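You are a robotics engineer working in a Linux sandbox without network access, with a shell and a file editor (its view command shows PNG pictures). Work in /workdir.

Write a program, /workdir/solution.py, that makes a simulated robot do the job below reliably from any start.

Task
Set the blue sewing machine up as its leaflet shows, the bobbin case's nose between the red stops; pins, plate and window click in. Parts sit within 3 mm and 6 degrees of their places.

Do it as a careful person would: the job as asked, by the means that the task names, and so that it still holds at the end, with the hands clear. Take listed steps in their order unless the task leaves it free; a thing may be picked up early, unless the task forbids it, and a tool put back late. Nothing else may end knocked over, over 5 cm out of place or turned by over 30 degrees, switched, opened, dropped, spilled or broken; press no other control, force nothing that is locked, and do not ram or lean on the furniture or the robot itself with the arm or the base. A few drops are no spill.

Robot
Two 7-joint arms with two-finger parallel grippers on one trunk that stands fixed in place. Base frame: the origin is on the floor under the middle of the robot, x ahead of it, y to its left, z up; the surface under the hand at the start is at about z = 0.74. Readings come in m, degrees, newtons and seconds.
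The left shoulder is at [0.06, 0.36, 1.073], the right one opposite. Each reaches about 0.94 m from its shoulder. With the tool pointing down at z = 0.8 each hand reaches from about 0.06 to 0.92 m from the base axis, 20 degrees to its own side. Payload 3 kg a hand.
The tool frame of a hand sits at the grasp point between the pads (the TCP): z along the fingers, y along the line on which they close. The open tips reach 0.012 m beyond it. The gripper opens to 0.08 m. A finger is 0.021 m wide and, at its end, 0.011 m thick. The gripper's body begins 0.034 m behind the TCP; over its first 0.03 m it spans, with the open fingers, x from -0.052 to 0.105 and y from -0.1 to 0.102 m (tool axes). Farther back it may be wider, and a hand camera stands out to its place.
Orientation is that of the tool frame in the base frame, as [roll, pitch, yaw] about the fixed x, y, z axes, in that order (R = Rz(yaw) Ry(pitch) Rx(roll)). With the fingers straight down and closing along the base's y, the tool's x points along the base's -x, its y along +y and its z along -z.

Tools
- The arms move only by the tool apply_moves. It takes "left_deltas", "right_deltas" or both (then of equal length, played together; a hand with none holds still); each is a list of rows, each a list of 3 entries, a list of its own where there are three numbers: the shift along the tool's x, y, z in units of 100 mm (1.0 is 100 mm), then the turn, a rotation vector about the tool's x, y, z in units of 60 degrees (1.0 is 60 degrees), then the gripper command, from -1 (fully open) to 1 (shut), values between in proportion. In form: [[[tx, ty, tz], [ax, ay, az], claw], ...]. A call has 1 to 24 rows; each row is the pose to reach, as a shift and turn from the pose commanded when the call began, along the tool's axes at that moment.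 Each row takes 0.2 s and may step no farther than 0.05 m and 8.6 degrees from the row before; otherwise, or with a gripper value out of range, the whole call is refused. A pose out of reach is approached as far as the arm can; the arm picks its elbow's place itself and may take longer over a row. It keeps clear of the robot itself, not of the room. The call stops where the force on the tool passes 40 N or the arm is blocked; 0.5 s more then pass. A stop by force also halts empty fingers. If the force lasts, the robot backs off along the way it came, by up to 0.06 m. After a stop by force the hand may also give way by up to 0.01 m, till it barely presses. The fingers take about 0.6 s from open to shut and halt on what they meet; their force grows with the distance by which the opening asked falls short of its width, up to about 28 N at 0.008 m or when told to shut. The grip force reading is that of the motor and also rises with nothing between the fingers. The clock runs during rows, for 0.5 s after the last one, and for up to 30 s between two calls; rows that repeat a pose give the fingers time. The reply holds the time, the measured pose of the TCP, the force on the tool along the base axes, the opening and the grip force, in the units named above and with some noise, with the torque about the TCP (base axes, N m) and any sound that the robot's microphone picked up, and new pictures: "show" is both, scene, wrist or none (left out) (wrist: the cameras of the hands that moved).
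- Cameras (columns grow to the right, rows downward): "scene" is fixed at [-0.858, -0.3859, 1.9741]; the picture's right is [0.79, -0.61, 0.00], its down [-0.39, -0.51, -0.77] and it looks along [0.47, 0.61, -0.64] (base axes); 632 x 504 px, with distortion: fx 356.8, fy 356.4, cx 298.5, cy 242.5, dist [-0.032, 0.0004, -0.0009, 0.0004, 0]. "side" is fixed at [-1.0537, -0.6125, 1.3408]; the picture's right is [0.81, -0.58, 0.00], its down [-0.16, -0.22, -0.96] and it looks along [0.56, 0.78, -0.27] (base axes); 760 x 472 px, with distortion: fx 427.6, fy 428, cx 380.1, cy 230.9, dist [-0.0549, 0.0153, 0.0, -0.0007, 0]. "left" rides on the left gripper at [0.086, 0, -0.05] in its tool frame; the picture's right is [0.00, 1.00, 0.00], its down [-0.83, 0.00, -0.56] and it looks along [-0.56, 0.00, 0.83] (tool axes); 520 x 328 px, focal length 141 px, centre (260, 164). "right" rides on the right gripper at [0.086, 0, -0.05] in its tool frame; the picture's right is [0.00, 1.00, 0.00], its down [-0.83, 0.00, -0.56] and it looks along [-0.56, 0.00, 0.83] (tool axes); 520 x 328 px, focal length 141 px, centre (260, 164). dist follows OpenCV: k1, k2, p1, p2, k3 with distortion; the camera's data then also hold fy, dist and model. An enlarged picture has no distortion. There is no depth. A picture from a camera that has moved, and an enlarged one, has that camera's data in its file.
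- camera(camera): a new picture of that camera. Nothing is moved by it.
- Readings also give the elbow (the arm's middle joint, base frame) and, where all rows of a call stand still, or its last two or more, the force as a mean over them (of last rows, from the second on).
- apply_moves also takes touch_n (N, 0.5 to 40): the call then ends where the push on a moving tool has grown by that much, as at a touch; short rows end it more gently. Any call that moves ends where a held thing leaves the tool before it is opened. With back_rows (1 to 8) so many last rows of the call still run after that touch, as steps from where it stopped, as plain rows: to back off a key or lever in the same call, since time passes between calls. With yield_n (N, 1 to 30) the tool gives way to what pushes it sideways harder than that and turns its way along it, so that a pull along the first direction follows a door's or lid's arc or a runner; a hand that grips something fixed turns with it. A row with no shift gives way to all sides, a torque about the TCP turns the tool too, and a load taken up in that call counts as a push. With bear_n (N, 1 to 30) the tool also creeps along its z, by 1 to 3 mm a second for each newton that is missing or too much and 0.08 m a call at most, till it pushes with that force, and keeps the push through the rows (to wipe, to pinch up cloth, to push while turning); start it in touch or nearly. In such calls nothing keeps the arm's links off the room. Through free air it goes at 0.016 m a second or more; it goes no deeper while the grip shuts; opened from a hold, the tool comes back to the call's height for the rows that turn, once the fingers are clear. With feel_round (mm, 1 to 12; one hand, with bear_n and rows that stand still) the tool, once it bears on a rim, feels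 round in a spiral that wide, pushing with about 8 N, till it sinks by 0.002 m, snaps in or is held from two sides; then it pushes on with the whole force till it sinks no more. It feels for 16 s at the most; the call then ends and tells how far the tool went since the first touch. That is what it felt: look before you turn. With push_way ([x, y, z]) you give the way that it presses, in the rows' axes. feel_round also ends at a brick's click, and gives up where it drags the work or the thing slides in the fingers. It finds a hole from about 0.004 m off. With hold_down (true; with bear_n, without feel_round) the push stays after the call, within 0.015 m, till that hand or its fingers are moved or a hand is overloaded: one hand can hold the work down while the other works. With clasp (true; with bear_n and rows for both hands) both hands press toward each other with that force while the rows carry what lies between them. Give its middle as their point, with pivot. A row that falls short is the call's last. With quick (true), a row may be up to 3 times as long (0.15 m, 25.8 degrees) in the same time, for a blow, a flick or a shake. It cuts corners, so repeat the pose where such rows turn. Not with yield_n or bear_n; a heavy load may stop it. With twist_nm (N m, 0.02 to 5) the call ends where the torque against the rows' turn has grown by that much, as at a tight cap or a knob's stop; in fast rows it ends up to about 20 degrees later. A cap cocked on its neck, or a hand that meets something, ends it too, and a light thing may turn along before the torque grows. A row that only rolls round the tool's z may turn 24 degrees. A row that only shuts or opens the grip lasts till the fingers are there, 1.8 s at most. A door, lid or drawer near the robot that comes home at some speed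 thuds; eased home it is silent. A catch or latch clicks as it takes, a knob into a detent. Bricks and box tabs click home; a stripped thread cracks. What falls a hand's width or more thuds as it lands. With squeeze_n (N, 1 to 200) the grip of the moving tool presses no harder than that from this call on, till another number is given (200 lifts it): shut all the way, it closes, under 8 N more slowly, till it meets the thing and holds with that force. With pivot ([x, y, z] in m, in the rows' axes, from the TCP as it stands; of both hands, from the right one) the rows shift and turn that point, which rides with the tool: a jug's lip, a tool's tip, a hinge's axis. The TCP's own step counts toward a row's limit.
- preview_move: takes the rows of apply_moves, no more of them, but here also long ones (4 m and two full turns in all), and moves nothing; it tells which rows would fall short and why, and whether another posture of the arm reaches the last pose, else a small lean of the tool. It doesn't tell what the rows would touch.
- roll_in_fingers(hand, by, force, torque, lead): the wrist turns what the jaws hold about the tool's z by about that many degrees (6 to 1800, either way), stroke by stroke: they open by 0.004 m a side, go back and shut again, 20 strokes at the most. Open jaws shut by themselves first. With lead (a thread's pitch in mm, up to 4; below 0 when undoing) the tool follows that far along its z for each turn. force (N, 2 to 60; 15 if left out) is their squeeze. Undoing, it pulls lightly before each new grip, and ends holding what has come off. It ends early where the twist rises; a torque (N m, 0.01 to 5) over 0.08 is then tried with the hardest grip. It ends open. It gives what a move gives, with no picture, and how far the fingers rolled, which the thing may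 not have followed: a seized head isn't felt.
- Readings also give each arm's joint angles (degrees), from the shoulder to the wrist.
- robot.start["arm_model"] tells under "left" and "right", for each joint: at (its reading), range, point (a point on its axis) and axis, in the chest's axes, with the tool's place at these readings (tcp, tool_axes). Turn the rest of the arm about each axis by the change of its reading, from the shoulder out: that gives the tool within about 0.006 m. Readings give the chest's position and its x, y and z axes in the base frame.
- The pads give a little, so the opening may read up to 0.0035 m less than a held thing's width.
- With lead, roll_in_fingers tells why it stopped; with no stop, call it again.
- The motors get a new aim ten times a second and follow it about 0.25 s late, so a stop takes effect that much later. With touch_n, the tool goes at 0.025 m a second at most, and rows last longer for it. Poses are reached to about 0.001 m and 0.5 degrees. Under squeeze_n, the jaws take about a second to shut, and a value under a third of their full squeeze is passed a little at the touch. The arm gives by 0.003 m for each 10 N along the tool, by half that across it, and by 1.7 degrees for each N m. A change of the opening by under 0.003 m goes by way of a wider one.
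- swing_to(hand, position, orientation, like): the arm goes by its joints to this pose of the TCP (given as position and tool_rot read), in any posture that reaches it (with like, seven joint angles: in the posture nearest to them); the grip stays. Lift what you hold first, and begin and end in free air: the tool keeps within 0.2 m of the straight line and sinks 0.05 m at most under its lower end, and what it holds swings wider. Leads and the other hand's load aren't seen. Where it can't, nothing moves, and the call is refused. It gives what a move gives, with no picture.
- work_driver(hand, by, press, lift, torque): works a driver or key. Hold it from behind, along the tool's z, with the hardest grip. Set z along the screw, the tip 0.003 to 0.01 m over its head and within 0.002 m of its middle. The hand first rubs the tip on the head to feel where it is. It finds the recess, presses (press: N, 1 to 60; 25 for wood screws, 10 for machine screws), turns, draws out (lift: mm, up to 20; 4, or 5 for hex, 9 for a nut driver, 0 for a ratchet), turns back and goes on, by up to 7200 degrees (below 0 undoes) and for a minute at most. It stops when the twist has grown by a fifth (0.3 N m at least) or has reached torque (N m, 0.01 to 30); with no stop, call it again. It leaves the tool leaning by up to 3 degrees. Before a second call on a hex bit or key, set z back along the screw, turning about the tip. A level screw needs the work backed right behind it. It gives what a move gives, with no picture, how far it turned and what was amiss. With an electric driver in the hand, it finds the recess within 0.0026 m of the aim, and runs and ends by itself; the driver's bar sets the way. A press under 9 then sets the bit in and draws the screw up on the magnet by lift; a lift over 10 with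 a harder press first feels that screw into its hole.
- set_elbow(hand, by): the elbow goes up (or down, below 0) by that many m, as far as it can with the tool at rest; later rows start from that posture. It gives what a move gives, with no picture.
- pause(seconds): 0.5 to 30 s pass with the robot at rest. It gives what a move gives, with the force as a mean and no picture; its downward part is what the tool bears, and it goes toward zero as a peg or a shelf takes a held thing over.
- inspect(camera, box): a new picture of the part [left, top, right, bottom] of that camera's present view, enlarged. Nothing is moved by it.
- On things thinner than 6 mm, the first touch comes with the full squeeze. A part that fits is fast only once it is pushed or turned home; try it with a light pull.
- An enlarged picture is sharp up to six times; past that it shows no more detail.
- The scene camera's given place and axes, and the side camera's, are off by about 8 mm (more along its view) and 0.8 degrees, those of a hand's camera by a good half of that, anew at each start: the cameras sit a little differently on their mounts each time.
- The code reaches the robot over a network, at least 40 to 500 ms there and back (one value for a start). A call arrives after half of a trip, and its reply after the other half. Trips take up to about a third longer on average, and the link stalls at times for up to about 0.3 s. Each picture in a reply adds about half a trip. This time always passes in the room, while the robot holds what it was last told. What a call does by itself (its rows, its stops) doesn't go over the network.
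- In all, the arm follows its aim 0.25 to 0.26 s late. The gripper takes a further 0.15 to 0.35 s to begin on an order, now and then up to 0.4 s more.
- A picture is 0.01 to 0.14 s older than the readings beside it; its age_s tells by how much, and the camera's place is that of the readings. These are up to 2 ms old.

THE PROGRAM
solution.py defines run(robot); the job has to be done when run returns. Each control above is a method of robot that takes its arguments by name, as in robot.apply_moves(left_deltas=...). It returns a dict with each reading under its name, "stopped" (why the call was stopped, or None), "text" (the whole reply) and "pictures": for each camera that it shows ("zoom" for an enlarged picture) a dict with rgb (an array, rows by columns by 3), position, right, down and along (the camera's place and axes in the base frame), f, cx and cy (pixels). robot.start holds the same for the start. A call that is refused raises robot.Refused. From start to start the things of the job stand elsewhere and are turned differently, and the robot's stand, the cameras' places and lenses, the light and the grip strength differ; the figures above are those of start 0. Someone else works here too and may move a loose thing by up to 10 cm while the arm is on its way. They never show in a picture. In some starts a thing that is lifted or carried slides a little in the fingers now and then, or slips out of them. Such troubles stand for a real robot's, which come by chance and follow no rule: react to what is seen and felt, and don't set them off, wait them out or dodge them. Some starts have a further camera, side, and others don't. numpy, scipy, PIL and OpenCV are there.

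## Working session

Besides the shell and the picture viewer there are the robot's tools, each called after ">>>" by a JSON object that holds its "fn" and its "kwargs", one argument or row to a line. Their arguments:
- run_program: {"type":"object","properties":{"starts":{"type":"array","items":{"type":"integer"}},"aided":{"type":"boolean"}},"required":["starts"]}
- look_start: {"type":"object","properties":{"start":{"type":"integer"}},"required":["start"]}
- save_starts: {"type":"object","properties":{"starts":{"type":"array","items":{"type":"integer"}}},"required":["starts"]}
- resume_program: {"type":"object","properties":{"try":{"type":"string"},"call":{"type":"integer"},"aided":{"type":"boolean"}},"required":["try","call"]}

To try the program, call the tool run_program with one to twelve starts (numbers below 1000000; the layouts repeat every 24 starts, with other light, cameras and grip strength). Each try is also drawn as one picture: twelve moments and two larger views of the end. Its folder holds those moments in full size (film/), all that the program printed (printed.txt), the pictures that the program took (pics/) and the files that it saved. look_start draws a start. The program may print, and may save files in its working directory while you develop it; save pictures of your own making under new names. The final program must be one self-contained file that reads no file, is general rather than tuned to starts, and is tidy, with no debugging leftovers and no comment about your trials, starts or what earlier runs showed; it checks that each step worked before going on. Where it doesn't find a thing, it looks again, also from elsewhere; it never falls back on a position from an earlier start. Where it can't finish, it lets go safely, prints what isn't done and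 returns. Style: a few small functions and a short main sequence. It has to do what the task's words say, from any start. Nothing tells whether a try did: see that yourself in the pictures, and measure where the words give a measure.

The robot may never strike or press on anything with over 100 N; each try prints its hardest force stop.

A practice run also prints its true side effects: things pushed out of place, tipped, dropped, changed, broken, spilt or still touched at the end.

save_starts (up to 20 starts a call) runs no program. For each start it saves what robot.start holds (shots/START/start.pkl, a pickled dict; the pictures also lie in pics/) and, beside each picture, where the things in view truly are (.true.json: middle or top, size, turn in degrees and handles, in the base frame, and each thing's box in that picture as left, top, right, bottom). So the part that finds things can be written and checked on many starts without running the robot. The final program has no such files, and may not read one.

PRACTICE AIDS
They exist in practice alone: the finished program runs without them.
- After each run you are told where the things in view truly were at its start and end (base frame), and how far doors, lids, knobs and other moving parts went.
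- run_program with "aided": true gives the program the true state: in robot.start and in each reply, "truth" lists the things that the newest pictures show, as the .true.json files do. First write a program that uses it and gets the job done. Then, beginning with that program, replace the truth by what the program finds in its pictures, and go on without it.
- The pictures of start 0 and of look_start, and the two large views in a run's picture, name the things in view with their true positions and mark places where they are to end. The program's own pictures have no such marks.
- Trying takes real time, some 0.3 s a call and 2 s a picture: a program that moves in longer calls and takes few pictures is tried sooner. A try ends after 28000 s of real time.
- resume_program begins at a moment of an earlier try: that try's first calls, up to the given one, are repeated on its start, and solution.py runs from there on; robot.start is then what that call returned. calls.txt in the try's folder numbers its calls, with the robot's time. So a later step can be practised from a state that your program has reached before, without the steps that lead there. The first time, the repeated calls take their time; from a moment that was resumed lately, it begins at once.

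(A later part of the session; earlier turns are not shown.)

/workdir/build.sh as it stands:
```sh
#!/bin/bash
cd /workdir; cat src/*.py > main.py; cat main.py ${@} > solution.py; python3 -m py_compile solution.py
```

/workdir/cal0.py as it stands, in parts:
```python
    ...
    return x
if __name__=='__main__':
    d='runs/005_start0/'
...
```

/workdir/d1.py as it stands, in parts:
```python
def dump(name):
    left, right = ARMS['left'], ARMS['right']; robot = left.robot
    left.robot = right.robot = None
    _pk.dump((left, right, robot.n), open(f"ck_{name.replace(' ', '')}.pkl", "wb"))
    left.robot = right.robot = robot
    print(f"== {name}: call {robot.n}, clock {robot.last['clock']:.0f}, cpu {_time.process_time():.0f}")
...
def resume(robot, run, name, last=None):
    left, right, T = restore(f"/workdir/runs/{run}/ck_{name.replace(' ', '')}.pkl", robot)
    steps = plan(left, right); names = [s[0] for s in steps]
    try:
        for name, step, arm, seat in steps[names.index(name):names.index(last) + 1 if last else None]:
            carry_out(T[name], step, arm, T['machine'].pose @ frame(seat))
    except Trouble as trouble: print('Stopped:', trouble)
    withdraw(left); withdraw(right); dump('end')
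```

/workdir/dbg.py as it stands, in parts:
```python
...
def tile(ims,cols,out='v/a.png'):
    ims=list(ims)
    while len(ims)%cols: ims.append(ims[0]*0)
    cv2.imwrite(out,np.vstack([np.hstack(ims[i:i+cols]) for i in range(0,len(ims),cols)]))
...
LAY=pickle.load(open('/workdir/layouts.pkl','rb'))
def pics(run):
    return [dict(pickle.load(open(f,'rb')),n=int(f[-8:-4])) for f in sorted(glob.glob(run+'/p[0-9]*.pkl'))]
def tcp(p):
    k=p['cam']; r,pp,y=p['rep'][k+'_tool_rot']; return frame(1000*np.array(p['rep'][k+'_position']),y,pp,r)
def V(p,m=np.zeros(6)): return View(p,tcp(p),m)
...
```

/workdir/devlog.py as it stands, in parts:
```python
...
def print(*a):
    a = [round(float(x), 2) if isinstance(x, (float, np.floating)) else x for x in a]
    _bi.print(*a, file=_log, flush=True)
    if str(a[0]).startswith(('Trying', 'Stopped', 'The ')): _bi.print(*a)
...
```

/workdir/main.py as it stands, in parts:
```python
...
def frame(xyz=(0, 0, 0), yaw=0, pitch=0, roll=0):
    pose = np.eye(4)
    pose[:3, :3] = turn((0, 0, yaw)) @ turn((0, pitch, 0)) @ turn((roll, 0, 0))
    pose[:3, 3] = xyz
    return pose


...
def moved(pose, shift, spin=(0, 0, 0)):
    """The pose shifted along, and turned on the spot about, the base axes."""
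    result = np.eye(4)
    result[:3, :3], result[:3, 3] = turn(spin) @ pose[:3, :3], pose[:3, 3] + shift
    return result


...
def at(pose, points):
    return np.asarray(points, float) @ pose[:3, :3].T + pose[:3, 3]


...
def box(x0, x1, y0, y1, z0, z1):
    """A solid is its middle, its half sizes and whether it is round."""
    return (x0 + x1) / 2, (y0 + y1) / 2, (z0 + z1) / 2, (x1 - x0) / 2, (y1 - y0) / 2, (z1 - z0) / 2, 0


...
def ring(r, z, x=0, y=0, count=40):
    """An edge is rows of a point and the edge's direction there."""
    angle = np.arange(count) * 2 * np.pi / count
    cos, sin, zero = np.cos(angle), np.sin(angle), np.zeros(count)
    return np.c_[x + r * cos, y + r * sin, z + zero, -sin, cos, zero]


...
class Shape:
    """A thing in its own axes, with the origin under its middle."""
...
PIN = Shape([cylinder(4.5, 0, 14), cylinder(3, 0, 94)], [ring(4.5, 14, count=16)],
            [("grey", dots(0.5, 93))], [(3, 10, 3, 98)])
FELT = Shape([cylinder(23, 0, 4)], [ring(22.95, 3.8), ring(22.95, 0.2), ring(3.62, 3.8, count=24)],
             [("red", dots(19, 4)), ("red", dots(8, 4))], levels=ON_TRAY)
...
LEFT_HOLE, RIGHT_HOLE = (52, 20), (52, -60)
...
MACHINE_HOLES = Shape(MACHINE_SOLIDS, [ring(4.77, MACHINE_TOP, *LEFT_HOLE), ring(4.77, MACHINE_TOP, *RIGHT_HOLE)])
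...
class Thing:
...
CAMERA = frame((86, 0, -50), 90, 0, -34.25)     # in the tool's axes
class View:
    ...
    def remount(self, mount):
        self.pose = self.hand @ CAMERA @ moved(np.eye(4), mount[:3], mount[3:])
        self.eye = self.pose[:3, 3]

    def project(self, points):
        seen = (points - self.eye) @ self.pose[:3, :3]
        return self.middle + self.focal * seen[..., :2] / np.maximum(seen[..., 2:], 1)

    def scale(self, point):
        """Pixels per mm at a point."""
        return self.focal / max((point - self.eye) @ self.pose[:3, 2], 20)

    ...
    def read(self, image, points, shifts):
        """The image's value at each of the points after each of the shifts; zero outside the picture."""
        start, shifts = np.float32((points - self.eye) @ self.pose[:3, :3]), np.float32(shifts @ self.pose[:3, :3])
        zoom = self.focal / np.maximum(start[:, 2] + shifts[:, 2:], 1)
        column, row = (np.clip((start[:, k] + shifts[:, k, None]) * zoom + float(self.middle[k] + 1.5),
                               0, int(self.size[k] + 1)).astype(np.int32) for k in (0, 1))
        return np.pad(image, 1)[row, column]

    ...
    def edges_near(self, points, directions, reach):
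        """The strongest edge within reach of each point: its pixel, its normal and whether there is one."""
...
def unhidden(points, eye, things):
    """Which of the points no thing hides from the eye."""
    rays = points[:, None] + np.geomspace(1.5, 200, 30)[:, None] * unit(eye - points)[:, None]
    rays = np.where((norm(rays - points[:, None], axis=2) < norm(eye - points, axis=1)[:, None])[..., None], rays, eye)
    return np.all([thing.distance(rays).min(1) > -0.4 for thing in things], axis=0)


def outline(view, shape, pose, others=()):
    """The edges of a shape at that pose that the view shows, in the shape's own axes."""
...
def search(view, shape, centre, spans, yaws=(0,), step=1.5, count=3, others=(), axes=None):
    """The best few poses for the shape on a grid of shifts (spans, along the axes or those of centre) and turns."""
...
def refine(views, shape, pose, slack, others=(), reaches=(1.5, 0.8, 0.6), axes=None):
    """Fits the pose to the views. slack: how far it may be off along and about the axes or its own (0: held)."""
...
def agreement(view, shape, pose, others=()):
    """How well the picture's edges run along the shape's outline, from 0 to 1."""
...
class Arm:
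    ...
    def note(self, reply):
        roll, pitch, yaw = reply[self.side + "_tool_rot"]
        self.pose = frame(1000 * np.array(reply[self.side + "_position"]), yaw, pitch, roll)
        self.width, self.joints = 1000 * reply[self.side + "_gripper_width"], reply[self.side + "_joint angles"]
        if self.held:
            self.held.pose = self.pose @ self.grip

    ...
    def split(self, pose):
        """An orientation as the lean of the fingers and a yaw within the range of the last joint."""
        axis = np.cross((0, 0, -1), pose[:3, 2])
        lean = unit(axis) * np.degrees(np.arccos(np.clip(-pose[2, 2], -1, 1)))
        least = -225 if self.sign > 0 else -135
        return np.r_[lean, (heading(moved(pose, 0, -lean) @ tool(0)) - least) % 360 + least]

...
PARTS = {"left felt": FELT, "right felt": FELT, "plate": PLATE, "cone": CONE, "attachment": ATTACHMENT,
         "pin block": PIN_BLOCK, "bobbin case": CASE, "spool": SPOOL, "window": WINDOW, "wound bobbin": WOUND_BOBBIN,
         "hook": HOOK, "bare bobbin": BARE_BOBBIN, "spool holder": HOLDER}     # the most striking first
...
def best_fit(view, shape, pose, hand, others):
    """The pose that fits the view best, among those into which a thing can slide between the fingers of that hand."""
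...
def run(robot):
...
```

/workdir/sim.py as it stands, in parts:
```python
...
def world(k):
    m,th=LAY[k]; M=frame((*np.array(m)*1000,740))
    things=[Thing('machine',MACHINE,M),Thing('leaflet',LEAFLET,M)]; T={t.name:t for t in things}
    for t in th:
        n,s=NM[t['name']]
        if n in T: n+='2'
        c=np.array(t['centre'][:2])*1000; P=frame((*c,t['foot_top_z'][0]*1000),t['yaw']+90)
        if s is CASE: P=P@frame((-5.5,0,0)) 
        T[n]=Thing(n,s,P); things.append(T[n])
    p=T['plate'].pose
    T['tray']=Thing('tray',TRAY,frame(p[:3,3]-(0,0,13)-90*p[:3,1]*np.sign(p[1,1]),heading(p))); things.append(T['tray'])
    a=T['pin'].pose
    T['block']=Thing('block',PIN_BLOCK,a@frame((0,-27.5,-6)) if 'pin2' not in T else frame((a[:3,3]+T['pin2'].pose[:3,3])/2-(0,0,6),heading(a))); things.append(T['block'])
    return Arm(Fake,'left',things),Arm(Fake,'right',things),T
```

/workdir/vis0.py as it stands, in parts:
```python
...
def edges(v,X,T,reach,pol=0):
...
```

>>> {"fn": "run_program", "kwargs": {
  "starts": [0,2,3,5]
}}

```text
start 0: the program ran to its end; ended at 392 s after 254 calls; force stops 0; side effects: none; picture: runs/031_start0/film.png
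truly, at the start (base frame, m): rotary hook middle [0.564, 0.068, 0.746], turned -2.0 degrees; bobbin case middle [0.568, 0.171, 0.746], turned 163.0 degrees; wound bobbin middle [0.561, 0.228, 0.746], turned -105.0 degrees; bare bobbin middle [0.564, 0.324, 0.746], turned -115.0 degrees; flat-bed attachment middle [0.812, 0.263, 0.766], turned 92.0 degrees; spool felt middle [0.69, 0.18, 0.755], turned -90.0 degrees; spool felt middle [0.69, 0.11, 0.755], turned -90.0 degrees; sewing cone middle [0.804, 0.398, 0.788], turned 13.0 degrees; thread spool middle [0.712, 0.015, 0.768], turned 77.0 degrees; spool holder middle [0.63, 0.004, 0.746], turned -112.0 degrees; hook plate middle [0.69, 0.315, 0.755], turned -90.0 degrees; bobbin window middle [0.69, 0.235, 0.758], turned -90.0 degrees; spool pin middle [0.837, 0.102, 0.793], turned -86.0 degrees; spool pin middle [0.84, 0.047, 0.793], turned -86.0 degrees; blue sewing machine stitch dial middle [0.665, -0.312, 0.875], turned to 0.0 degrees (shut 0.0, open 240.0); blue sewing machine handwheel middle [0.708, -0.374, 0.925], turned to 0.0 degrees (shut 0.0, open 360.0)
truly, at the end (base frame, m): rotary hook middle [0.639, -0.095, 0.793], turned -1.0 degrees; bobbin case middle [0.644, -0.094, 0.797], turned -91.0 degrees; wound bobbin middle [0.64, -0.093, 0.8], turned -137.0 degrees; bare bobbin middle [0.564, 0.324, 0.746], turned -115.0 degrees; flat-bed attachment middle [0.812, 0.263, 0.766], turned 92.0 degrees; spool felt middle [0.69, 0.18, 0.755], turned -90.0 degrees; spool felt middle [0.69, 0.11, 0.755], turned -90.0 degrees; sewing cone middle [0.804, 0.398, 0.788], turned 13.0 degrees; thread spool middle [0.712, 0.015, 0.768], turned 77.0 degrees; spool holder middle [0.63, 0.004, 0.746], turned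 -112.0 degrees; hook plate middle [0.64, -0.095, 0.81], turned -90.0 degrees; bobbin window middle [0.64, -0.095, 0.816], turned -90.0 degrees; spool pin middle [0.837, 0.102, 0.793], turned -86.0 degrees; spool pin middle [0.84, 0.047, 0.793], turned -86.0 degrees; blue sewing machine handwheel middle [0.708, -0.374, 0.925], turned to 0.0 degrees (shut 0.0, open 360.0); blue sewing machine stitch dial middle [0.665, -0.312, 0.875], turned to 0.0 degrees (shut 0.0, open 240.0)
truly, parts that move: blue sewing machine stitch dial turns from 0 (shut) to 240 (open) degrees: 0 at the start, 0 to 0 on the way, 0 at the end; blue sewing machine handwheel turns from 0 (shut) to 360 (open) degrees: 0 at the start, 0 to 0 on the way, 0 at the end
Trying again: the left hand has no clear way to [644. -95. 862.].
Trying again: the window was not found.
Trying again: the window was not found.
Trying again: the window was not found.
Stopped: the window could not be fitted. Not fitted: window, attachment, right pin, left pin, left felt, right felt, spool, cone, bare bobbin, spool holder.

start 2: the program ran to its end; ended at 457 s after 273 calls; force stops 2, the hardest at 40 N; side effects: none; picture: runs/031_start2/film.png
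truly, at the start (base frame, m): rotary hook middle [0.701, 0.024, 0.746], turned -75.0 degrees; bobbin case middle [0.557, 0.128, 0.746], turned -54.0 degrees; wound bobbin middle [0.54, 0.19, 0.746], turned -123.0 degrees; bare bobbin middle [0.528, 0.259, 0.746], turned -19.0 degrees; flat-bed attachment middle [0.813, 0.357, 0.766], turned 57.0 degrees; spool felt middle [0.696, 0.197, 0.755], turned -91.0 degrees; spool felt middle [0.696, 0.127, 0.755], turned -91.0 degrees; sewing cone middle [0.561, 0.398, 0.788], turned -168.0 degrees; thread spool middle [0.514, -0.009, 0.768], turned 167.0 degrees; spool holder middle [0.621, 0.031, 0.746], turned 32.0 degrees; hook plate middle [0.698, 0.332, 0.755], turned -91.0 degrees; bobbin window middle [0.697, 0.252, 0.758], turned -91.0 degrees; spool pin middle [0.833, 0.081, 0.793], turned -105.0 degrees; spool pin middle [0.819, 0.028, 0.793], turned -105.0 degrees; blue sewing machine stitch dial middle [0.665, -0.312, 0.875], turned to 0.0 degrees (shut 0.0, open 240.0); blue sewing machine middle [0.658, -0.2, 0.869], turned -90.0 degrees
truly, at the end (base frame, m): rotary hook middle [0.64, -0.095, 0.793], turned 62.0 degrees; bobbin case middle [0.644, -0.094, 0.799], turned -85.0 degrees; wound bobbin middle [0.638, -0.095, 0.801], turned -162.0 degrees; bare bobbin middle [0.528, 0.259, 0.746], turned -19.0 degrees; flat-bed attachment middle [0.813, 0.357, 0.766], turned 57.0 degrees; spool felt middle [0.696, 0.197, 0.755], turned -91.0 degrees; spool felt middle [0.696, 0.127, 0.755], turned -91.0 degrees; sewing cone middle [0.561, 0.398, 0.788], turned -168.0 degrees; thread spool middle [0.514, -0.009, 0.768], turned 167.0 degrees; spool holder middle [0.621, 0.031, 0.746], turned 32.0 degrees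; hook plate middle [0.64, -0.094, 0.81], turned -90.0 degrees; bobbin window middle [0.623, -0.088, 0.817], turned -88.0 degrees; spool pin middle [0.833, 0.081, 0.793], turned -105.0 degrees; spool pin middle [0.819, 0.028, 0.793], turned -105.0 degrees; blue sewing machine handwheel middle [0.708, -0.374, 0.925], turned to -0.0 degrees (shut 0.0, open 360.0); blue sewing machine stitch dial middle [0.665, -0.312, 0.875], turned to 0.0 degrees (shut 0.0, open 240.0)
truly, parts that move: blue sewing machine stitch dial turns from 0 (shut) to 240 (open) degrees: 0 at the start, 0 to 0 on the way, 0 at the end; blue sewing machine handwheel turns from 0 (shut) to 360 (open) degrees: 0 at the start, 0 to 0 on the way, -0 at the end
Trying again: the left hand has no clear way to [644. -95. 864.].
Trying again: neither hand can get at the window.
Trying again: the window was not found.
Trying again: the window is not where it was.
Stopped: the window could not be fitted. Not fitted: window, attachment, right pin, left pin, left felt, right felt, spool, cone, bare bobbin, spool holder.

start 3: the program ran to its end; ended at 371 s after 219 calls; force stops 0; side effects: none; picture: runs/031_start3/film.png
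truly, at the start (base frame, m): rotary hook middle [0.519, 0.085, 0.746], turned -6.0 degrees; bobbin case middle [0.577, 0.064, 0.746], turned -169.0 degrees; wound bobbin middle [0.596, 0.196, 0.746], turned -100.0 degrees; bare bobbin middle [0.607, 0.25, 0.746], turned -116.0 degrees; flat-bed attachment middle [0.535, 0.307, 0.766], turned 88.0 degrees; spool felt middle [0.682, 0.254, 0.755], turned -87.0 degrees; spool felt middle [0.685, 0.184, 0.755], turned -87.0 degrees; sewing cone middle [0.827, 0.391, 0.788], turned 163.0 degrees; thread spool middle [0.678, 0.07, 0.768], turned 73.0 degrees; spool holder middle [0.822, 0.199, 0.746], turned -157.0 degrees; hook plate middle [0.675, 0.389, 0.755], turned -87.0 degrees; bobbin window middle [0.679, 0.309, 0.758], turned -87.0 degrees; spool pin middle [0.785, 0.129, 0.793], turned -62.0 degrees; spool pin middle [0.811, 0.081, 0.793], turned -62.0 degrees; blue sewing machine stitch dial middle [0.665, -0.262, 0.875], turned to 0.0 degrees (shut 0.0, open 240.0); blue sewing machine middle [0.658, -0.15, 0.869], turned -90.0 degrees
truly, at the end (base frame, m): rotary hook middle [0.64, -0.044, 0.793], turned -3.0 degrees; bobbin case middle [0.647, -0.045, 0.797], turned -91.0 degrees; wound bobbin middle [0.641, -0.044, 0.8], turned 70.0 degrees; bare bobbin middle [0.607, 0.25, 0.746], turned -116.0 degrees; flat-bed attachment middle [0.535, 0.307, 0.766], turned 88.0 degrees; spool felt middle [0.682, 0.254, 0.755], turned -87.0 degrees; spool felt middle [0.685, 0.184, 0.755], turned -87.0 degrees; sewing cone middle [0.827, 0.391, 0.788], turned 163.0 degrees; thread spool middle [0.678, 0.07, 0.768], turned 73.0 degrees; spool holder middle [0.822, 0.199, 0.746], turned -157.0 degrees; hook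 plate middle [0.64, -0.045, 0.81], turned -90.0 degrees; bobbin window middle [0.597, 0.147, 0.745], turned 9.0 degrees; spool pin middle [0.785, 0.129, 0.793], turned -62.0 degrees; spool pin middle [0.811, 0.081, 0.793], turned -62.0 degrees; blue sewing machine handwheel middle [0.708, -0.324, 0.925], turned to 0.0 degrees (shut 0.0, open 360.0); blue sewing machine stitch dial middle [0.665, -0.262, 0.875], turned to 0.0 degrees (shut 0.0, open 240.0)
truly, parts that move: blue sewing machine stitch dial turns from 0 (shut) to 240 (open) degrees: 0 at the start, 0 to 0 on the way, 0 at the end; blue sewing machine handwheel turns from 0 (shut) to 360 (open) degrees: 0 at the start, 0 to 0 on the way, 0 at the end
Trying again: the window slipped out of the fingers.
Trying again: the window is not where it was.
Trying again: the window is not where it was.
Trying again: the window is not where it was.
Stopped: the window could not be fitted. Not fitted: window, attachment, right pin, left pin, left felt, right felt, spool, cone, bare bobbin, spool holder.

start 5: the program ran to its end; ended at 534 s after 286 calls; force stops 0; side effects: none; picture: runs/031_start5/film.png
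truly, at the start (base frame, m): rotary hook middle [0.632, -0.016, 0.746], turned 17.0 degrees; bobbin case middle [0.61, 0.12, 0.746], turned -162.0 degrees; wound bobbin middle [0.589, 0.199, 0.746], turned -102.0 degrees; bare bobbin middle [0.646, 0.26, 0.746], turned -23.0 degrees; flat-bed attachment middle [0.859, 0.255, 0.766], turned 102.0 degrees; spool felt middle [0.734, 0.174, 0.755], turned -94.0 degrees; spool felt middle [0.729, 0.104, 0.755], turned -94.0 degrees; sewing cone middle [0.59, 0.255, 0.788], turned 138.0 degrees; thread spool middle [0.699, -0.013, 0.768], turned 175.0 degrees; spool holder middle [0.561, -0.132, 0.746], turned 45.0 degrees; hook plate middle [0.744, 0.308, 0.755], turned -94.0 degrees; bobbin window middle [0.738, 0.229, 0.758], turned -94.0 degrees; spool pin middle [0.836, 0.052, 0.793], turned -85.0 degrees; spool pin middle [0.841, -0.002, 0.793], turned -85.0 degrees; blue sewing machine stitch dial middle [0.715, -0.362, 0.875], turned to 0.0 degrees (shut 0.0, open 240.0); blue sewing machine middle [0.708, -0.25, 0.869], turned -90.0 degrees
truly, at the end (base frame, m): rotary hook middle [0.691, -0.145, 0.793], turned 18.0 degrees; bobbin case middle [0.696, -0.145, 0.799], turned -102.0 degrees; wound bobbin middle [0.69, -0.143, 0.801], turned -157.0 degrees; bare bobbin middle [0.646, 0.26, 0.746], turned -23.0 degrees; flat-bed attachment middle [0.859, 0.255, 0.766], turned 102.0 degrees; spool felt middle [0.734, 0.174, 0.755], turned -94.0 degrees; spool felt middle [0.729, 0.104, 0.755], turned -94.0 degrees; sewing cone middle [0.59, 0.255, 0.788], turned 138.0 degrees; thread spool middle [0.699, -0.013, 0.768], turned 175.0 degrees; spool holder middle [0.561, -0.132, 0.746], turned 45.0 degrees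; hook plate middle [0.692, -0.145, 0.813], turned -90.0 degrees; bobbin window middle [0.559, -0.201, 0.745], turned -90.0 degrees; spool pin middle [0.836, 0.052, 0.793], turned -85.0 degrees; spool pin middle [0.841, -0.002, 0.793], turned -85.0 degrees; blue sewing machine handwheel middle [0.758, -0.424, 0.925], turned to -0.0 degrees (shut 0.0, open 360.0); blue sewing machine stitch dial middle [0.715, -0.362, 0.875], turned to 0.0 degrees (shut 0.0, open 240.0)
truly, parts that move: blue sewing machine stitch dial turns from 0 (shut) to 240 (open) degrees: 0 at the start, 0 to 0 on the way, 0 at the end; blue sewing machine handwheel turns from 0 (shut) to 360 (open) degrees: 0 at the start, 0 to 0 on the way, -0 at the end
Trying again: the fingers missed the bobbin case.
Trying again: the window is not where it was.
Trying again: the window was not found.
Trying again: the window was not found.
Trying again: the window was not found.
Stopped: the window could not be fitted. Not fitted: window, attachment, right pin, left pin, left felt, right felt, spool, cone, bare bobbin, spool holder.
```

```bash
cd /workdir; cat > lg.sh <<'E'
#!/bin/bash
# lg.sh run from [to] : part of a log without the noise
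awk -v a="== $2" -v b="== ${3:-zzzz}" 'index($0,a)==1{p=1} index($0,b)==1{p=0} p' runs/$1/log.txt | grep -v -E "^ +\[[0-9]+\] (stopped in row [0-9]+ \([a-z]+ hand\): touch)$" | awk '/^ +\[[0-9]+\] pic$/{printf "%s", $1; next} {print}' | cut -c1-${W:-170}
E
chmod +x lg.sh; head -60 runs/031_start3/log.txt | grep -v pic | head -22 | cut -c1-150 | paste -sd' '; ./lg.sh 031_start3 hook; echo ------; ./lg.sh 031_start5 "bobbin case"
```

```text
right 5 [-3.72 -1.95  6.66  0.24 -0.03 -0.06] [ 657.72 -150.13  740.54] 0.03 0.07 spot felt 1.05 left 8 [-0.28 -7.14 -0.22 -0.29 -0.06  0.37] [681.82 254.16 752.45] -0.33 0.17 spot left felt 1.05 spot right felt 1.04 spot plate 1.09 spot cone 0.76 spot attachment 0.95 spot pin block 0.75 spot bobbin case 0.82 spot spool 0.94 spot window 0.83 spot wound bobbin 0.92 spot hook 0.81 spot bare bobbin 0.93 spot spool holder 0.9 == hook: call 58, clock 61, cpu 62   left way (0, 27, (0, 0)) 12.0 (0, 27, (0, 0)) 12   measure hook [-0.37 -0.63  0.  ] 0.0 0.9   measure hook [ 0.58 -0.7   0.  ] 0.0 0.75   width 40.3   held 40.3 agree 0.42 0.61 shift 4.71 [-0.71 -0.06 -4.66] [-0.06 13.13 -0.02]
== hook: call 58, clock 61, cpu 62
  left way (0, 27, (0, 0)) 12.0 (0, 27, (0, 0)) 12
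[61]  measure hook [-0.37 -0.63  0.  ] 0.0 0.9
[64]  measure hook [ 0.58 -0.7   0.  ] 0.0 0.75
  width 40.3
[71]  held 40.3 agree 0.42 0.61 shift 4.71 [-0.71 -0.06 -4.66] [-0.06 13.13 -0.02]
  lowered [ 0.44 -0.62  9.74]
  pressed [-0.87 -0.96 -1.1 ] 0
== bobbin case: call 84, clock 134, cpu 66
  left way (0, 27, (0, 0)) 3.8 (0, 27, (0, 0)) 12
[87]  measure bobbin case [0.84 0.58 0.  ] 1.4 0.86
[90]  measure bobbin case [-0.65  0.45  0.  ] -1.9 0.77
  width 28.7
[97]  held 28.7 agree 0.58 0.61 shift 0.4 [ 2.47 -0.   -0.1 ] [0.   1.36 0.  ]
  lowered [ 0.48 -0.29  1.7 ]
  pressed [ 0.23 -0.96 -1.1 ] 0
== wound bobbin: call 111, clock 180, cpu 68
  left way (180, 27, (0, 0)) 4.4 (0, 27, (0, 0)) 12
[115]  measure wound bobbin [ 0.67 -0.08  0.  ] 0.0 0.97
[118]  measure wound bobbin [0.22 0.08 0.  ] 0.0 0.94
  width 18.6
[126]  held 18.6 agree 0.13 0.69 shift 1.6 [-0.41  0.02 -1.52] [-0.03  4.74 -0.01]
  lowered [-0.44  0.61  7.3 ]
   [133] the left tool went since the first touch: [0.0033, 0.0018, -0.0034] / stopped in row 3 (left hand): it sank and bears again, or is held from two sides
  lowered [3.06 1.91 1.6 ]
  pressed [ 1.23 -0.66 -0.6 ] 0
== plate: call 141, clock 247, cpu 72
  left way (0, 27, (0, 28)) 4.1 (0, 27, (0, 28)) 12
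[144]  measure plate [-0.06  0.66  0.  ] -0.0 0.97
[147]  measure plate [-0.76 -0.04  0.  ] -0.1 0.72
  width 25.8
[154]  held 25.8 agree 0.66 0.68 shift 0.75 [ 0.68  0.49 -0.16] [ 0.    0.64 -0.  ]
  lowered [-0.23 -0.03  4.9 ]
   [164] heard: snap / stopped in row 14 (left hand): touch
  pressed [-0.77  0.05  0.2 ] 1
== window: call 165, clock 288, cpu 75
  left way (180, 27, (0, 0)) 3.9 (0, 27, (0, 0)) 12
[169]  measure window [1.53 0.42 0.  ] -6.6 0.76
[172]  measure window [0.55 0.16 0.  ] 5.4 0.71
  width 20.8
   [178] stopped in row 23 (left hand): the held thing left the tool
Trying again: the window slipped out of the fingers.
[184]spot window 0.69
  left way (180, 0, (0, 0)) 12.0 (0, 0, (0, 0)) 12.0
[187]  measure window [3.77 6.39 0.  ] -8.2 0.52
[190]  measure window [-1.48  4.02  0.  ] -2.9 0.29
Trying again: the window is not where it was.
[195]spot window 0.75
  left way (180, 0, (0, 0)) 12.0 (0, 0, (0, 0)) 12.0
[198]  measure window [4.59 2.98 0.  ] 0.7 0.52
[201]  measure window [-2.87  3.26  0.  ] 8.0 0.16
Trying again: the window is not where it was.
[206]spot window 0.75
  left way (180, 0, (0, 0)) 12.0 (0, 0, (0, 0)) 12.0
[209]  measure window [3.79 2.66 0.  ] -9.8 0.54
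[212]  measure window [-1.65  2.63  0.  ] 3.5 0.12
Trying again: the window is not where it was.
[217]spot window 0.71
Stopped: the window could not be fitted. Not fitted: window, attachment, right pin, left pin, left felt, right felt, spool, cone, bare bobbin, spool holder.
== end: call 219, clock 371, cpu 89
------
== bobbin case: call 83, clock 144, cpu 64
  left way (330, 0, (0, 0)) 12.0 (330, 0, (0, 0)) 12.0
[86]  measure bobbin case [1.31 2.38 0.  ] 1.4 0.86
[89]  measure bobbin case [-0.2   0.15  0.  ] 0.3 0.86
  width 29.1
[96]  held 29.1 agree 0.56 0.79 shift 0.45 [ 1.71 -0.82 -1.76] [-0.02 -0.03  0.  ]
  put down [ 0.72  0.03 -0.1 ]
  left way (0, 27, (0, 0)) 12.0 (0, 27, (0, 0)) 12
[103]  measure bobbin case [-0.86 -1.5   0.  ] -0.1 0.86
[106]  measure bobbin case [-1.88 -0.07  0.  ] 3.4 0.62
  width 0.0
Trying again: the fingers missed the bobbin case.
[116]spot bobbin case 0.84
  left way (0, 27, (0, 0)) 10.6 (0, 27, (0, 0)) 12
[121]  measure bobbin case [-1.42  0.52  0.  ] 0.0 0.74
[124]  measure bobbin case [-2.65  0.46  0.  ] -5.9 0.56
  width 28.2
[131]  held 28.2 agree 0.28 0.52 shift 0.54 [ 2.32  0.03 -1.01] [ 0.   -0.74  0.  ]
  lowered [-0.01 -0.09  1.45]
  pressed [-0.23  0.17  0.05] 0
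== wound bobbin: call 145, clock 268, cpu 82
  left way (60, 27, (0, 0)) 9.4 (0, 27, (0, 0)) 12
[148]  measure wound bobbin [-0.26 -1.08  0.  ] 0.0 0.99
[151]  measure wound bobbin [-0.62 -1.09  0.  ] 0.0 0.95
  width 18.4
[158]  held 18.3 agree 0.06 0.55 shift 2.67 [ 4.04 -1.04 -3.5 ] [-0.02  6.87 -0.03]
  lowered [0.3  0.07 6.39]
   [165] the left tool went since the first touch: [0.0047, 0.0011, -0.0051] / stopped in row 3 (left hand): it sank and bears again, or is held from two sides
  lowered [5.1  0.97 1.89]
  pressed [-0.03 -1.13  0.25] 0
== plate: call 173, clock 331, cpu 86
  left way (180, 27, (0, 28)) 5.5 (0, 27, (0, 28)) 12
[176]  measure plate [0.06 0.59 0.  ] 0.3 0.95
[179]  measure plate [-1.13  1.42  0.  ] -0.2 0.61
  width 22.3
[186]  held 22.3 agree 0.23 0.64 shift 0.95 [-1.17  0.03 -0.64] [-0.    0.69 -0.  ]
  lowered [ 0.43 -0.22  4.66]
  pressed [ 0.07  0.32 -1.05] 0
== window: call 199, clock 380, cpu 88
  left way (180, 15, (0, 0)) 2.5 (0, 15, (0, 0)) 11.4
[202]  measure window [0.01 0.76 0.  ] 2.8 0.72
[205]  measure window [-1.44 -0.28  0.  ] 11.1 0.73
  width 20.8
[212]  held 20.8 agree 0.46 0.71 shift 0.37 [ 1.23  0.03 -0.86] [ 0.01 -1.67 -0.01]
  put down [ 0.04 -0.28  0.11]
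  left way (0, 27, (0, 0)) 12.0 (0, 27, (0, 0)) 12
[219]  measure window [ 0.16 -0.36  0.  ] -5.5 0.74
[222]  measure window [-2.21  0.44  0.  ] 12.6 0.47
Trying again: the window is not where it was.
[228]spot window 0.6
[233][236][239][242]spot window 0.6
Trying again: the window was not found.
[247][250][253][256]spot window 0.6
Trying again: the window was not found.
[261][264][267][270]spot window 0.6
Trying again: the window was not found.
[275][278][281][284]spot window 0.6
Stopped: the window could not be fitted. Not fitted: window, attachment, right pin, left pin, left felt, right felt, spool, cone, bare bobbin, spool holder.
== end: call 286, clock 534, cpu 127
```

```bash
cd /workdir; cat > ov.py <<'E'
"ov.py run:n:thing ... : crops with the noted pose (green) and, for held things, the best fit (magenta)"
import sys
from dbg import *
import main
SH=dict(PARTS,**{'left pin':PIN,'right pin':PIN})
def load(run,n): return dict(pickle.load(open(glob.glob(f'runs/{run}')[0]+f'/p{int(n):04d}.pkl','rb')),n=int(n))
def pads_of(p):
    half=1000*p['rep'][p['cam']+'_gripper_width']/2+.5
    return [Thing("", Shape([box(-9, 9, half, half + 15, -34, 12), box(-9, 9, -half - 15, -half, -34, 12)]), tcp(p))]
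def paint(v,items,label,scale=1.0):
    im=np.clip(v.rgb*min(2,150/np.percentile(v.rgb,90)),0,255).astype(np.uint8)[...,::-1]
    im=cv2.resize(im,None,fx=scale,fy=scale,interpolation=cv2.INTER_CUBIC)
    for (shape,pose,oth),c in zip(items,((0,255,0),(255,0,255),(0,255,255))):
        for u,w in (v.project(at(pose,outline(v,shape,pose,oth)[:,:3]))+.5)*scale-.5:
            if abs(u)<1e4 and abs(w)<1e4: cv2.circle(im,(int(u*16),int(w*16)),12,c,-1,cv2.LINE_AA,4)
    im=im[::-1,::-1]; h,w=im.shape[:2]; im=im[:,int(w*.13):int(w*.87)].copy(); cv2.putText(im,label,(3,14),0,.5,(0,255,255),1); return im
if __name__=='__main__':
    ims=[]
    for a in sys.argv[1:]:
        run,n,*name=a.split(':'); p=load(run.replace('_','_start'),n); v=V(p,p['mount']); name=(name or [p['held']])[0]; items=[]
        if name:
            name=[k for k in SH if k.startswith(name) or k.endswith(name)][0]; sh,pose=SH[name],p['things'][name]
            if pose is None: pass
            elif p['held']==name: o=pads_of(p); items=[(sh,pose,o),(sh,best_fit(v,sh,pose,tcp(p),o),o)]
            else: items=[(sh,pose,())]
        ims.append(cv2.resize(paint(v,items,a),(385,328)))
    tile(ims,min(4,len(ims)))
E
./build.sh devlog.py d1.py; grep -h -E "^(left|right) [0-9]" runs/031*/log.txt; python3 ov.py 031_3:71 031_3:126 031_5:131 031_5:158 031_5:186 031_5:106:case 031_5:222:window 031_5:202:window 031_3:169:window 031_3:187:window 031_5:228: 031_5:212
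```

```text
right 6 [-0.76  0.45 -2.44  0.38 -0.21  0.36] [ 658.24 -199.94  739.84] -0.13 0.09
left 7 [ 1.22  3.16  0.5   0.28 -0.19  0.26] [689.93 179.98 752.43] 3.14 0.12
right 5 [ 4.92 -1.06  0.94 -0.02  0.22  0.18] [ 657.79 -200.44  741.46] 0.06 0.08
left 7 [ 0.13  0.33 -3.77  0.3   0.21  0.64] [695.63 126.55 752.94] -0.16 0.12
right 5 [-3.72 -1.95  6.66  0.24 -0.03 -0.06] [ 657.72 -150.13  740.54] 0.03 0.07
left 8 [-0.28 -7.14 -0.22 -0.29 -0.06  0.37] [681.82 254.16 752.45] -0.33 0.17
right 5 [-1.34  0.32 -4.51 -0.06 -0.23  0.38] [ 708.08 -250.23  741.39] 0.14 0.1
left 8 [ 0.85 -0.62 -6.62 -0.15  0.17 -0.37] [733.86 173.97 752.1 ] 0.41 0.18
```

View /workdir/v/a.png

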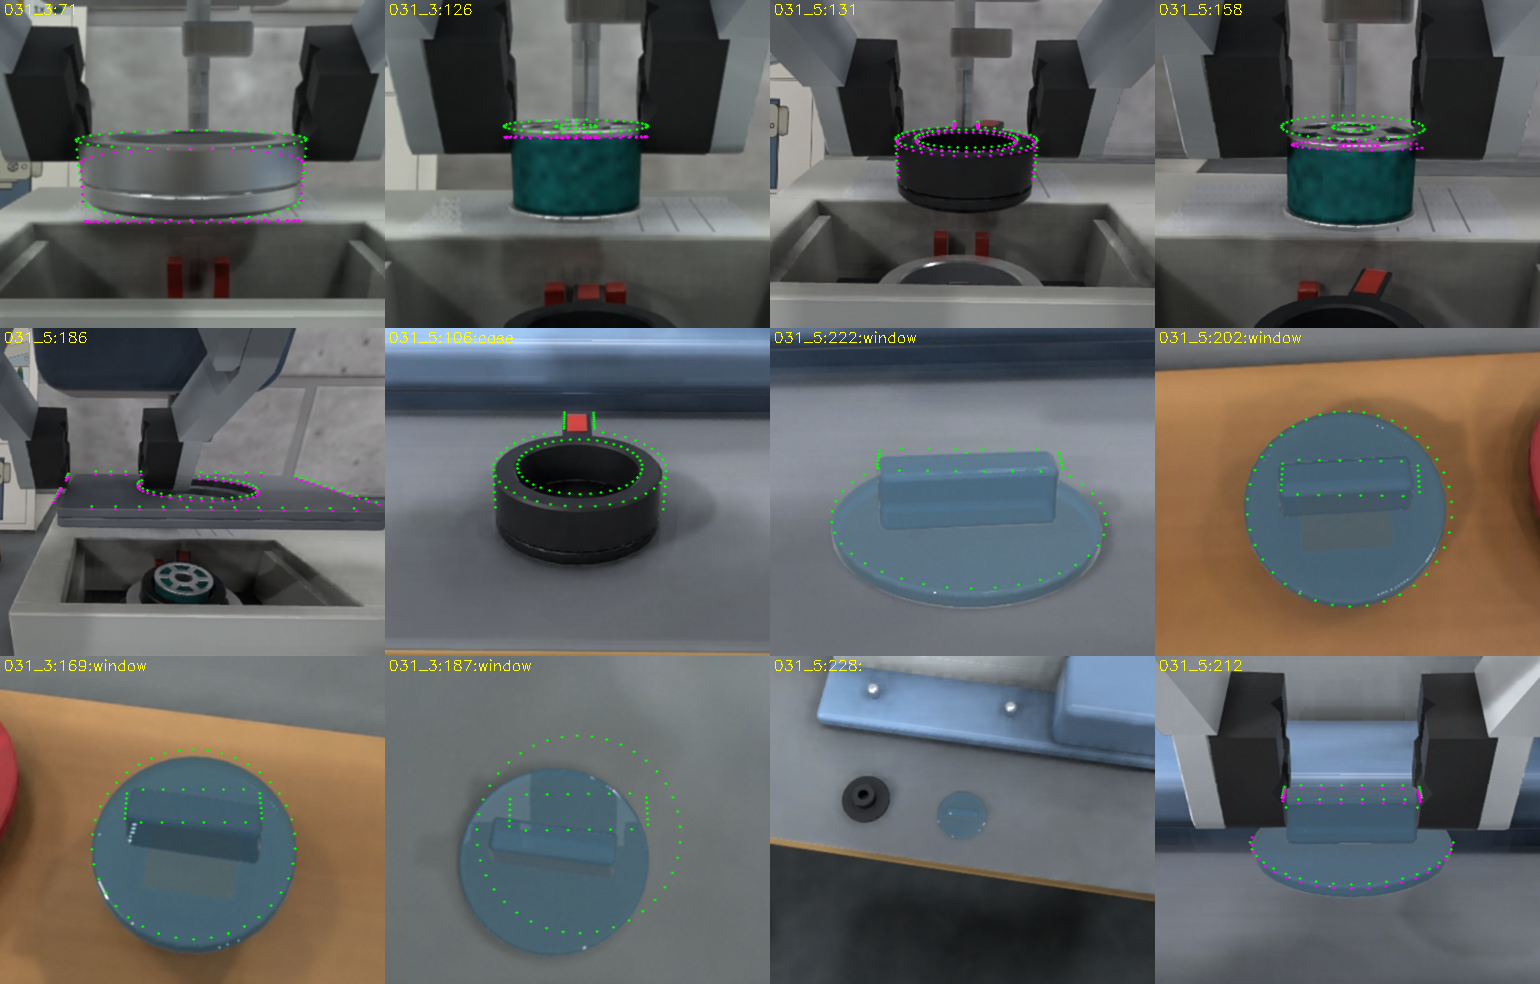

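```bash
cd /workdir; cat > t14.py <<'E'
from dbg import *
import main,json
from multiprocessing import Pool
print(sorted({t['foot_top_z'][0] for m,th in LAY.values() for t in th}) if isinstance(LAY,dict) else sorted({t['foot_top_z'][0] for m,th in LAY for t in th}))
RUNS=[('031',s) for s in (0,2,3,5)]+[('010',s) for s in (1,4,6,7,8,9)]
def ties(views,shape,pose):
    out=[]
    for v in views:
        for g in search(v,shape,pose,(14,14,0),count=1):
            g=refine([v],shape,g,(9,9,9,0,0,3))
            if agreement(v,shape,g)>.6:
                e=np.vstack(shape.edges); idx=np.concatenate([np.full(len(x),i) for i,x in enumerate(shape.edges)])
                ok=unhidden(at(g,e[:,:3]),v.eye,[Thing('',shape,g)])
                px,nn,f=v.edges_near(at(g,e[:,:3]),e[:,3:]@g[:3,:3].T,.6)
                out.append((v,px,nn,f&ok,v.scale(g[:3,3])))
    return out
def one(a):
    r,s=a; P=pics(f'runs/{r}_start{s}'); M=frame((*LAY[s][0]*1000,740))
    R=[V(p) for p in P if p['cam']=='right' and p['n']<30 and p['f']>200]
    Lp=[p for p in P if p['cam']=='left' and p['n']<60][4:]
    L=[V(p) for p in Lp]
    felts=[np.array(t['centre'])*1000-(0,0,2) for t in LAY[s][1] if t['name']=='spool felt']
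    F=frame(min(felts,key=lambda c:norm(L[0].project(c)-L[0].size/2)))
    a,b=ties(R,MACHINE_HOLES,M),ties(L,FELT,F)
    for t in a+b: t[0].rgb=None; t[0].__dict__.pop('colours',None)
    return s,M,a,F,b
with Pool(2) as P: D=P.map(one,RUNS)
pickle.dump(D,open('t14.pkl','wb'))
print([(d[0],len(d[2]),len(d[4])) for d in D])
E
python3 t14.py; cat > t15.py <<'E'
from dbg import *
D=pickle.load(open('t14.pkl','rb'))
def res(T,edges,pose,m):
    out=[]
    for v,px,nn,f,sc in T:
        v.remount(m); out.append((((v.project(at(pose,edges[:,:3]))-px)*nn).sum(1)/v.scale(at(pose,edges[:,:3]).mean(0)))[f])
    return np.concatenate(out+[m/(8,8,8,1,1,1)*.1])
def solve(f,n):
    x=np.zeros(n)
    for sc in (2,.2): x=least_squares(f,x,loss='cauchy',f_scale=sc).x
    return x,np.median(abs(f(x)))
for s,M,a,F,b in D:
    H=lambda dr:np.vstack([ring(4.77+dr,240,*LEFT_HOLE),ring(4.77+dr,240,*RIGHT_HOLE)])
    x,e=solve(lambda x:res(a,H(x[10]),moved(M,x[6:9],(0,0,x[9])),x[:6]),11)
    y,e2=solve(lambda x:res(a,H(0),moved(M,(*x[6:8],0),(0,0,x[8])),x[:6]),9)
    print(s,'R free',x,round(e,3),'| z fixed',y,round(e2,3))
for s,M,a,F,b in D:
    H=lambda p:np.vstack([ring(22.95+p[0],3.8),ring(22.95+p[0],0.2+p[1]),ring(3.62+p[2],3.8,count=24)])
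    x,e=solve(lambda x:res(b,H(x[9:]),moved(F,x[6:9]),x[:6]),12)
    y,e2=solve(lambda x:res(b,H((0,0,0)),moved(F,(*x[6:8],0)),x[:6]),8)
    print(s,'L free',x,round(e,3),'| z fixed',y,round(e2,3))
E
python3 t15.py | sed 's/  */ /g'
```

```text
[0.74, 0.746, 0.753]
[(0, 6, 7), (2, 5, 7), (3, 5, 8), (5, 5, 8), (1, 7, 6), (4, 6, 7), (6, 4, 5), (7, 5, 7), (8, 5, 7), (9, 6, 6)]
0 R free [-0.76 0.44 -2.44 0.38 -0.21 0.36 0.24 0.07 -0.17 -0.14 0.02] 0.083 | z fixed [-0.77 0.57 -2.51 0.38 -0.21 0.36 0.25 0.07 -0.14] 0.094
2 R free [ 4.91 -1.07 0.95 -0.02 0.22 0.18 -0.21 -0.44 1.44 0.06 0.01] 0.071 | z fixed [ 4.93 -1.73 1.64 0.07 0.2 0.15 -0.1 -0.47 0.07] 0.097
3 R free [-4.1 -2.28 6.77 0.18 0.06 0.08 -0.24 0.02 0.43 -0.07 0.01] 0.082 | z fixed [-4.05 -2.5 6.98 0.2 0.06 0.09 -0.24 0.06 -0.07] 0.081
5 R free [-1.44 0.26 -4.51 -0.07 -0.2 0.38 0.07 -0.26 1.34 0.16 0.05] 0.098 | z fixed [-0.77 -0.35 -3.84 0.07 -0.3 0.4 -0.06 0.23 0.1 ] 0.102
1 R free [-2.69 2.42 -0.05 -0.01 -0.41 -0.6 0.02 -0.29 0.81 0.04 0.05] 0.097 | z fixed [-2.55 2.01 0.49 0.03 -0.45 -0.6 -0.06 -0.35 0.09] 0.114
4 R free [ 4.28 2.51 1.27 0.35 -0.27 0.03 0.08 -0.19 0.32 0.14 0.06] 0.097 | z fixed [ 4.34 2.31 1.45 0.36 -0.28 0.03 0.06 -0.17 0.14] 0.121
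6 R free [-3.22 3.59 -4.12 0.06 0.01 -0.32 -0.18 -0.11 -0.56 0.23 -0.08] 0.068 | z fixed [-3.2 3.88 -4.36 0.03 0. -0.37 -0.22 -0.2 0.27] 0.101
7 R free [-1.04 -2.71 -2.8 0.02 0.42 0.19 -0.06 -0.48 0.58 0.21 0.05] 0.069 | z fixed [-0.89 -2.94 -2.49 0.06 0.39 0.22 -0.04 -0.42 0.2 ] 0.096
8 R free [-1.89 2.39 1.31 0.07 -0.36 0.06 0.18 -0.1 -0.08 0.08 -0.01] 0.088 | z fixed [-1.89 2.43 1.28 0.06 -0.37 0.07 0.18 -0.1 0.07] 0.085
9 R free [-0.89 3.38 -1.99 0.13 -0.22 -0.13 -0.14 -0.1 0.38 -0.03 -0.04] 0.075 | z fixed [-0.78 3.1 -1.83 0.12 -0.24 -0.13 -0.17 -0.05 -0.04] 0.078
0 L free [ 1.2 3.23 0.45 0.29 -0.18 0.26 -0.07 -0.01 -0.66 -0.02 0.73 0.07] 0.113 | z fixed [ 1.13 3.75 -0.19 0.32 -0.18 0.29 -0.06 -0.06] 0.144
2 L free [ 0.17 0.37 -3.77 0.31 0.21 0.63 -0.36 -0.42 -0.18 0.03 0.84 0.07] 0.114 | z fixed [ 0.14 0.38 -3.83 0.31 0.21 0.64 -0.36 -0.44] 0.115
3 L free [-0.34 -6.89 -0.42 -0.25 -0.04 0.36 -0.18 0.17 -0.65 0.09 0.86 0.1 ] 0.148 | z fixed [-0.27 -6.62 -0.85 -0.26 -0.07 0.38 -0.17 0.14] 0.187
5 L free [ 0.84 -0.21 -7.13 -0.1 0.18 -0.37 -0.13 0. -0.83 0.1 0.69 0.13] 0.147 | z fixed [ 0.63 -0.15 -7.46 -0.17 0.2 -0.34 -0.13 -0.12] 0.184
1 L free [ 1.66 -6.12 -11.28 -0.31 -0.11 0.3 -0.55 -0.02 -0.84 -0.01 0.71 0.12] 0.136 | z fixed [ 1.74 -5.68 -12.24 -0.32 -0.13 0.3 -0.53 -0.03] 0.153
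4 L free [-3.55 -4.01 2.78 0.11 -0.22 -0.07 0.22 -0.07 -0.58 -0.02 0.72 0.08] 0.125 | z fixed [-3.61 -3.5 2.06 0.14 -0.22 -0.06 0.23 -0.12] 0.127
6 L free [ 3.18 -4.39 1.8 -0.04 -0.07 -0.13 -0.37 0.56 0.25 0.07 0.81 0.1 ] 0.096 | z fixed [ 3.25 -4.96 2.41 -0.1 -0.07 -0.13 -0.36 0.63] 0.103
7 L free [ 1.13 -0.33 -0.87 0.58 0.08 0.3 -0.62 -0.24 -1.49 0.06 1.01 0.12] 0.115 | z fixed [ 0.94 0.5 -1.9 0.61 0.1 0.35 -0.62 -0.34] 0.204
8 L free [ 6.33 3.04 -0.53 0.34 -0.02 -0.15 0.09 -0.06 -0.14 0.08 0.94 0.07] 0.102 | z fixed [ 6.31 2.9 -0.4 0.32 -0.02 -0.14 0.07 -0.08] 0.123
9 L free [ 5.78 -1.17 9.11 -0.02 0.07 0.08 -0.03 0.31 0.1 0.06 0.85 0.08] 0.103 | z fixed [ 5.87 -1.53 9.35 -0.06 0.05 0.06 -0.07 0.3 ] 0.122
```

```bash
cd /workdir; cat > t16.py <<'E'
from dbg import *
for r in ('031_start5','031_start2'):
    P=pics('runs/'+r)[1:20]
    print(r,[ (p['n'],round(p.get('age_s',-1),2),round(norm(1000*np.array(p['position'])-at(tcp(p)@CAMERA,(0,0,0))),2)) for p in P])
print([k for k in P[0] if k!='rgb'], P[0]['f'],P[0]['cx'],P[0]['cy'])
exec(open('t15.py').read().split('for s,M,a,F,b in D:')[0])
for s,M,a,F,b in D:
    H=np.vstack([ring(22.98,3.8),ring(22.98,1.0),ring(3.72,3.8,count=24)]); HH=np.vstack([ring(4.79,240,*LEFT_HOLE),ring(4.79,240,*RIGHT_HOLE)])
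    out=f'{s}'
    for T,E,P0 in ((b,H,F),(a,HH,M)):
        f0=[t[0].focal for t in T]
        def g(x):
            for t,f in zip(T,f0): t[0].focal=f*(1+x[9]/100)
            return res(T,E,moved(P0,x[6:9],(0,0,x[10])),x[:6])
        x,e=solve(g,11); out+=f' | z {x[8]:.2f} f% {x[9]:.2f} e {e:.3f}'
        x,e=solve(lambda x:g(x*(1,1,1,1,1,1,1,1,0,1,1)),11); out+=f' zfix f% {x[9]:.2f} e {e:.3f}'
    print(out)
E
python3 t16.py | sed 's/np.float64//g'
```

```text
031_start5 [(7, 0.05, (1.43)), (10, 0.05, (1.41)), (13, 0.03, (1.18)), (16, 0.03, (1.22)), (19, 0.05, (1.36)), (25, 0.04, (1.04)), (28, 0.04, (1.35)), (31, 0.04, (0.86)), (34, 0.02, (0.98)), (37, 0.03, (0.93)), (40, 0.02, (0.94)), (43, 0.05, (1.21)), (46, 0.04, (0.7)), (49, 0.04, (1.17)), (52, 0.05, (1.05)), (55, 0.04, (0.83)), (58, 0.04, (1.35)), (61, 0.04, (0.85)), (64, 0.03, (0.8))]
031_start2 [(7, 0.04, (0.61)), (10, 0.03, (0.89)), (13, 0.03, (0.69)), (16, 0.05, (0.77)), (19, 0.04, (1.05)), (25, 0.02, (0.94)), (28, 0.03, (0.79)), (31, 0.03, (1.13)), (34, 0.05, (1.14)), (37, 0.03, (0.93)), (40, 0.04, (1.0)), (43, 0.05, (1.09)), (46, 0.04, (1.0)), (49, 0.04, (0.58)), (52, 0.03, (0.53)), (55, 0.04, (0.78)), (59, 0.03, (0.54)), (62, 0.04, (0.61)), (69, 0.03, (1.13))]
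['position', 'right', 'down', 'along', 'f', 'cx', 'cy', 'age_s', 'cam', 'rep', 'truth', 'mount', 'things', 'held', 'n'] 906.8 263.2 167.2
0 | z -0.86 f% 0.46 e 0.112 zfix f% -0.09 e 0.137 | z -0.03 f% -0.26 e 0.082 zfix f% -0.29 e 0.085
2 | z -0.31 f% 0.29 e 0.117 zfix f% 0.09 e 0.117 | z 1.45 f% -0.09 e 0.069 zfix f% 0.44 e 0.120
3 | z -0.76 f% 0.23 e 0.150 zfix f% -0.27 e 0.163 | z 0.41 f% 0.01 e 0.082 zfix f% 0.19 e 0.077
5 | z -1.37 f% 0.94 e 0.148 zfix f% 0.15 e 0.170 | z 1.57 f% -0.53 e 0.103 zfix f% -0.14 e 0.090
1 | z -1.02 f% 1.00 e 0.129 zfix f% 0.46 e 0.139 | z 0.93 f% -0.31 e 0.093 zfix f% 0.69 e 0.114
4 | z -0.81 f% 0.82 e 0.114 zfix f% 0.31 e 0.135 | z 0.36 f% -0.02 e 0.102 zfix f% 0.34 e 0.096
6 | z -0.24 f% 0.52 e 0.095 zfix f% 0.29 e 0.094 | z -0.61 f% -0.26 e 0.088 zfix f% -0.59 e 0.079
7 | z -1.49 f% 0.13 e 0.122 zfix f% -0.97 e 0.148 | z 0.51 f% 0.25 e 0.071 zfix f% 0.52 e 0.074
8 | z -0.17 f% 0.06 e 0.103 zfix f% -0.05 e 0.105 | z -0.04 f% -0.06 e 0.081 zfix f% -0.07 e 0.080
9 | z 0.17 f% -0.26 e 0.103 zfix f% -0.16 e 0.105 | z 0.56 f% -0.39 e 0.088 zfix f% 0.16 e 0.086
```

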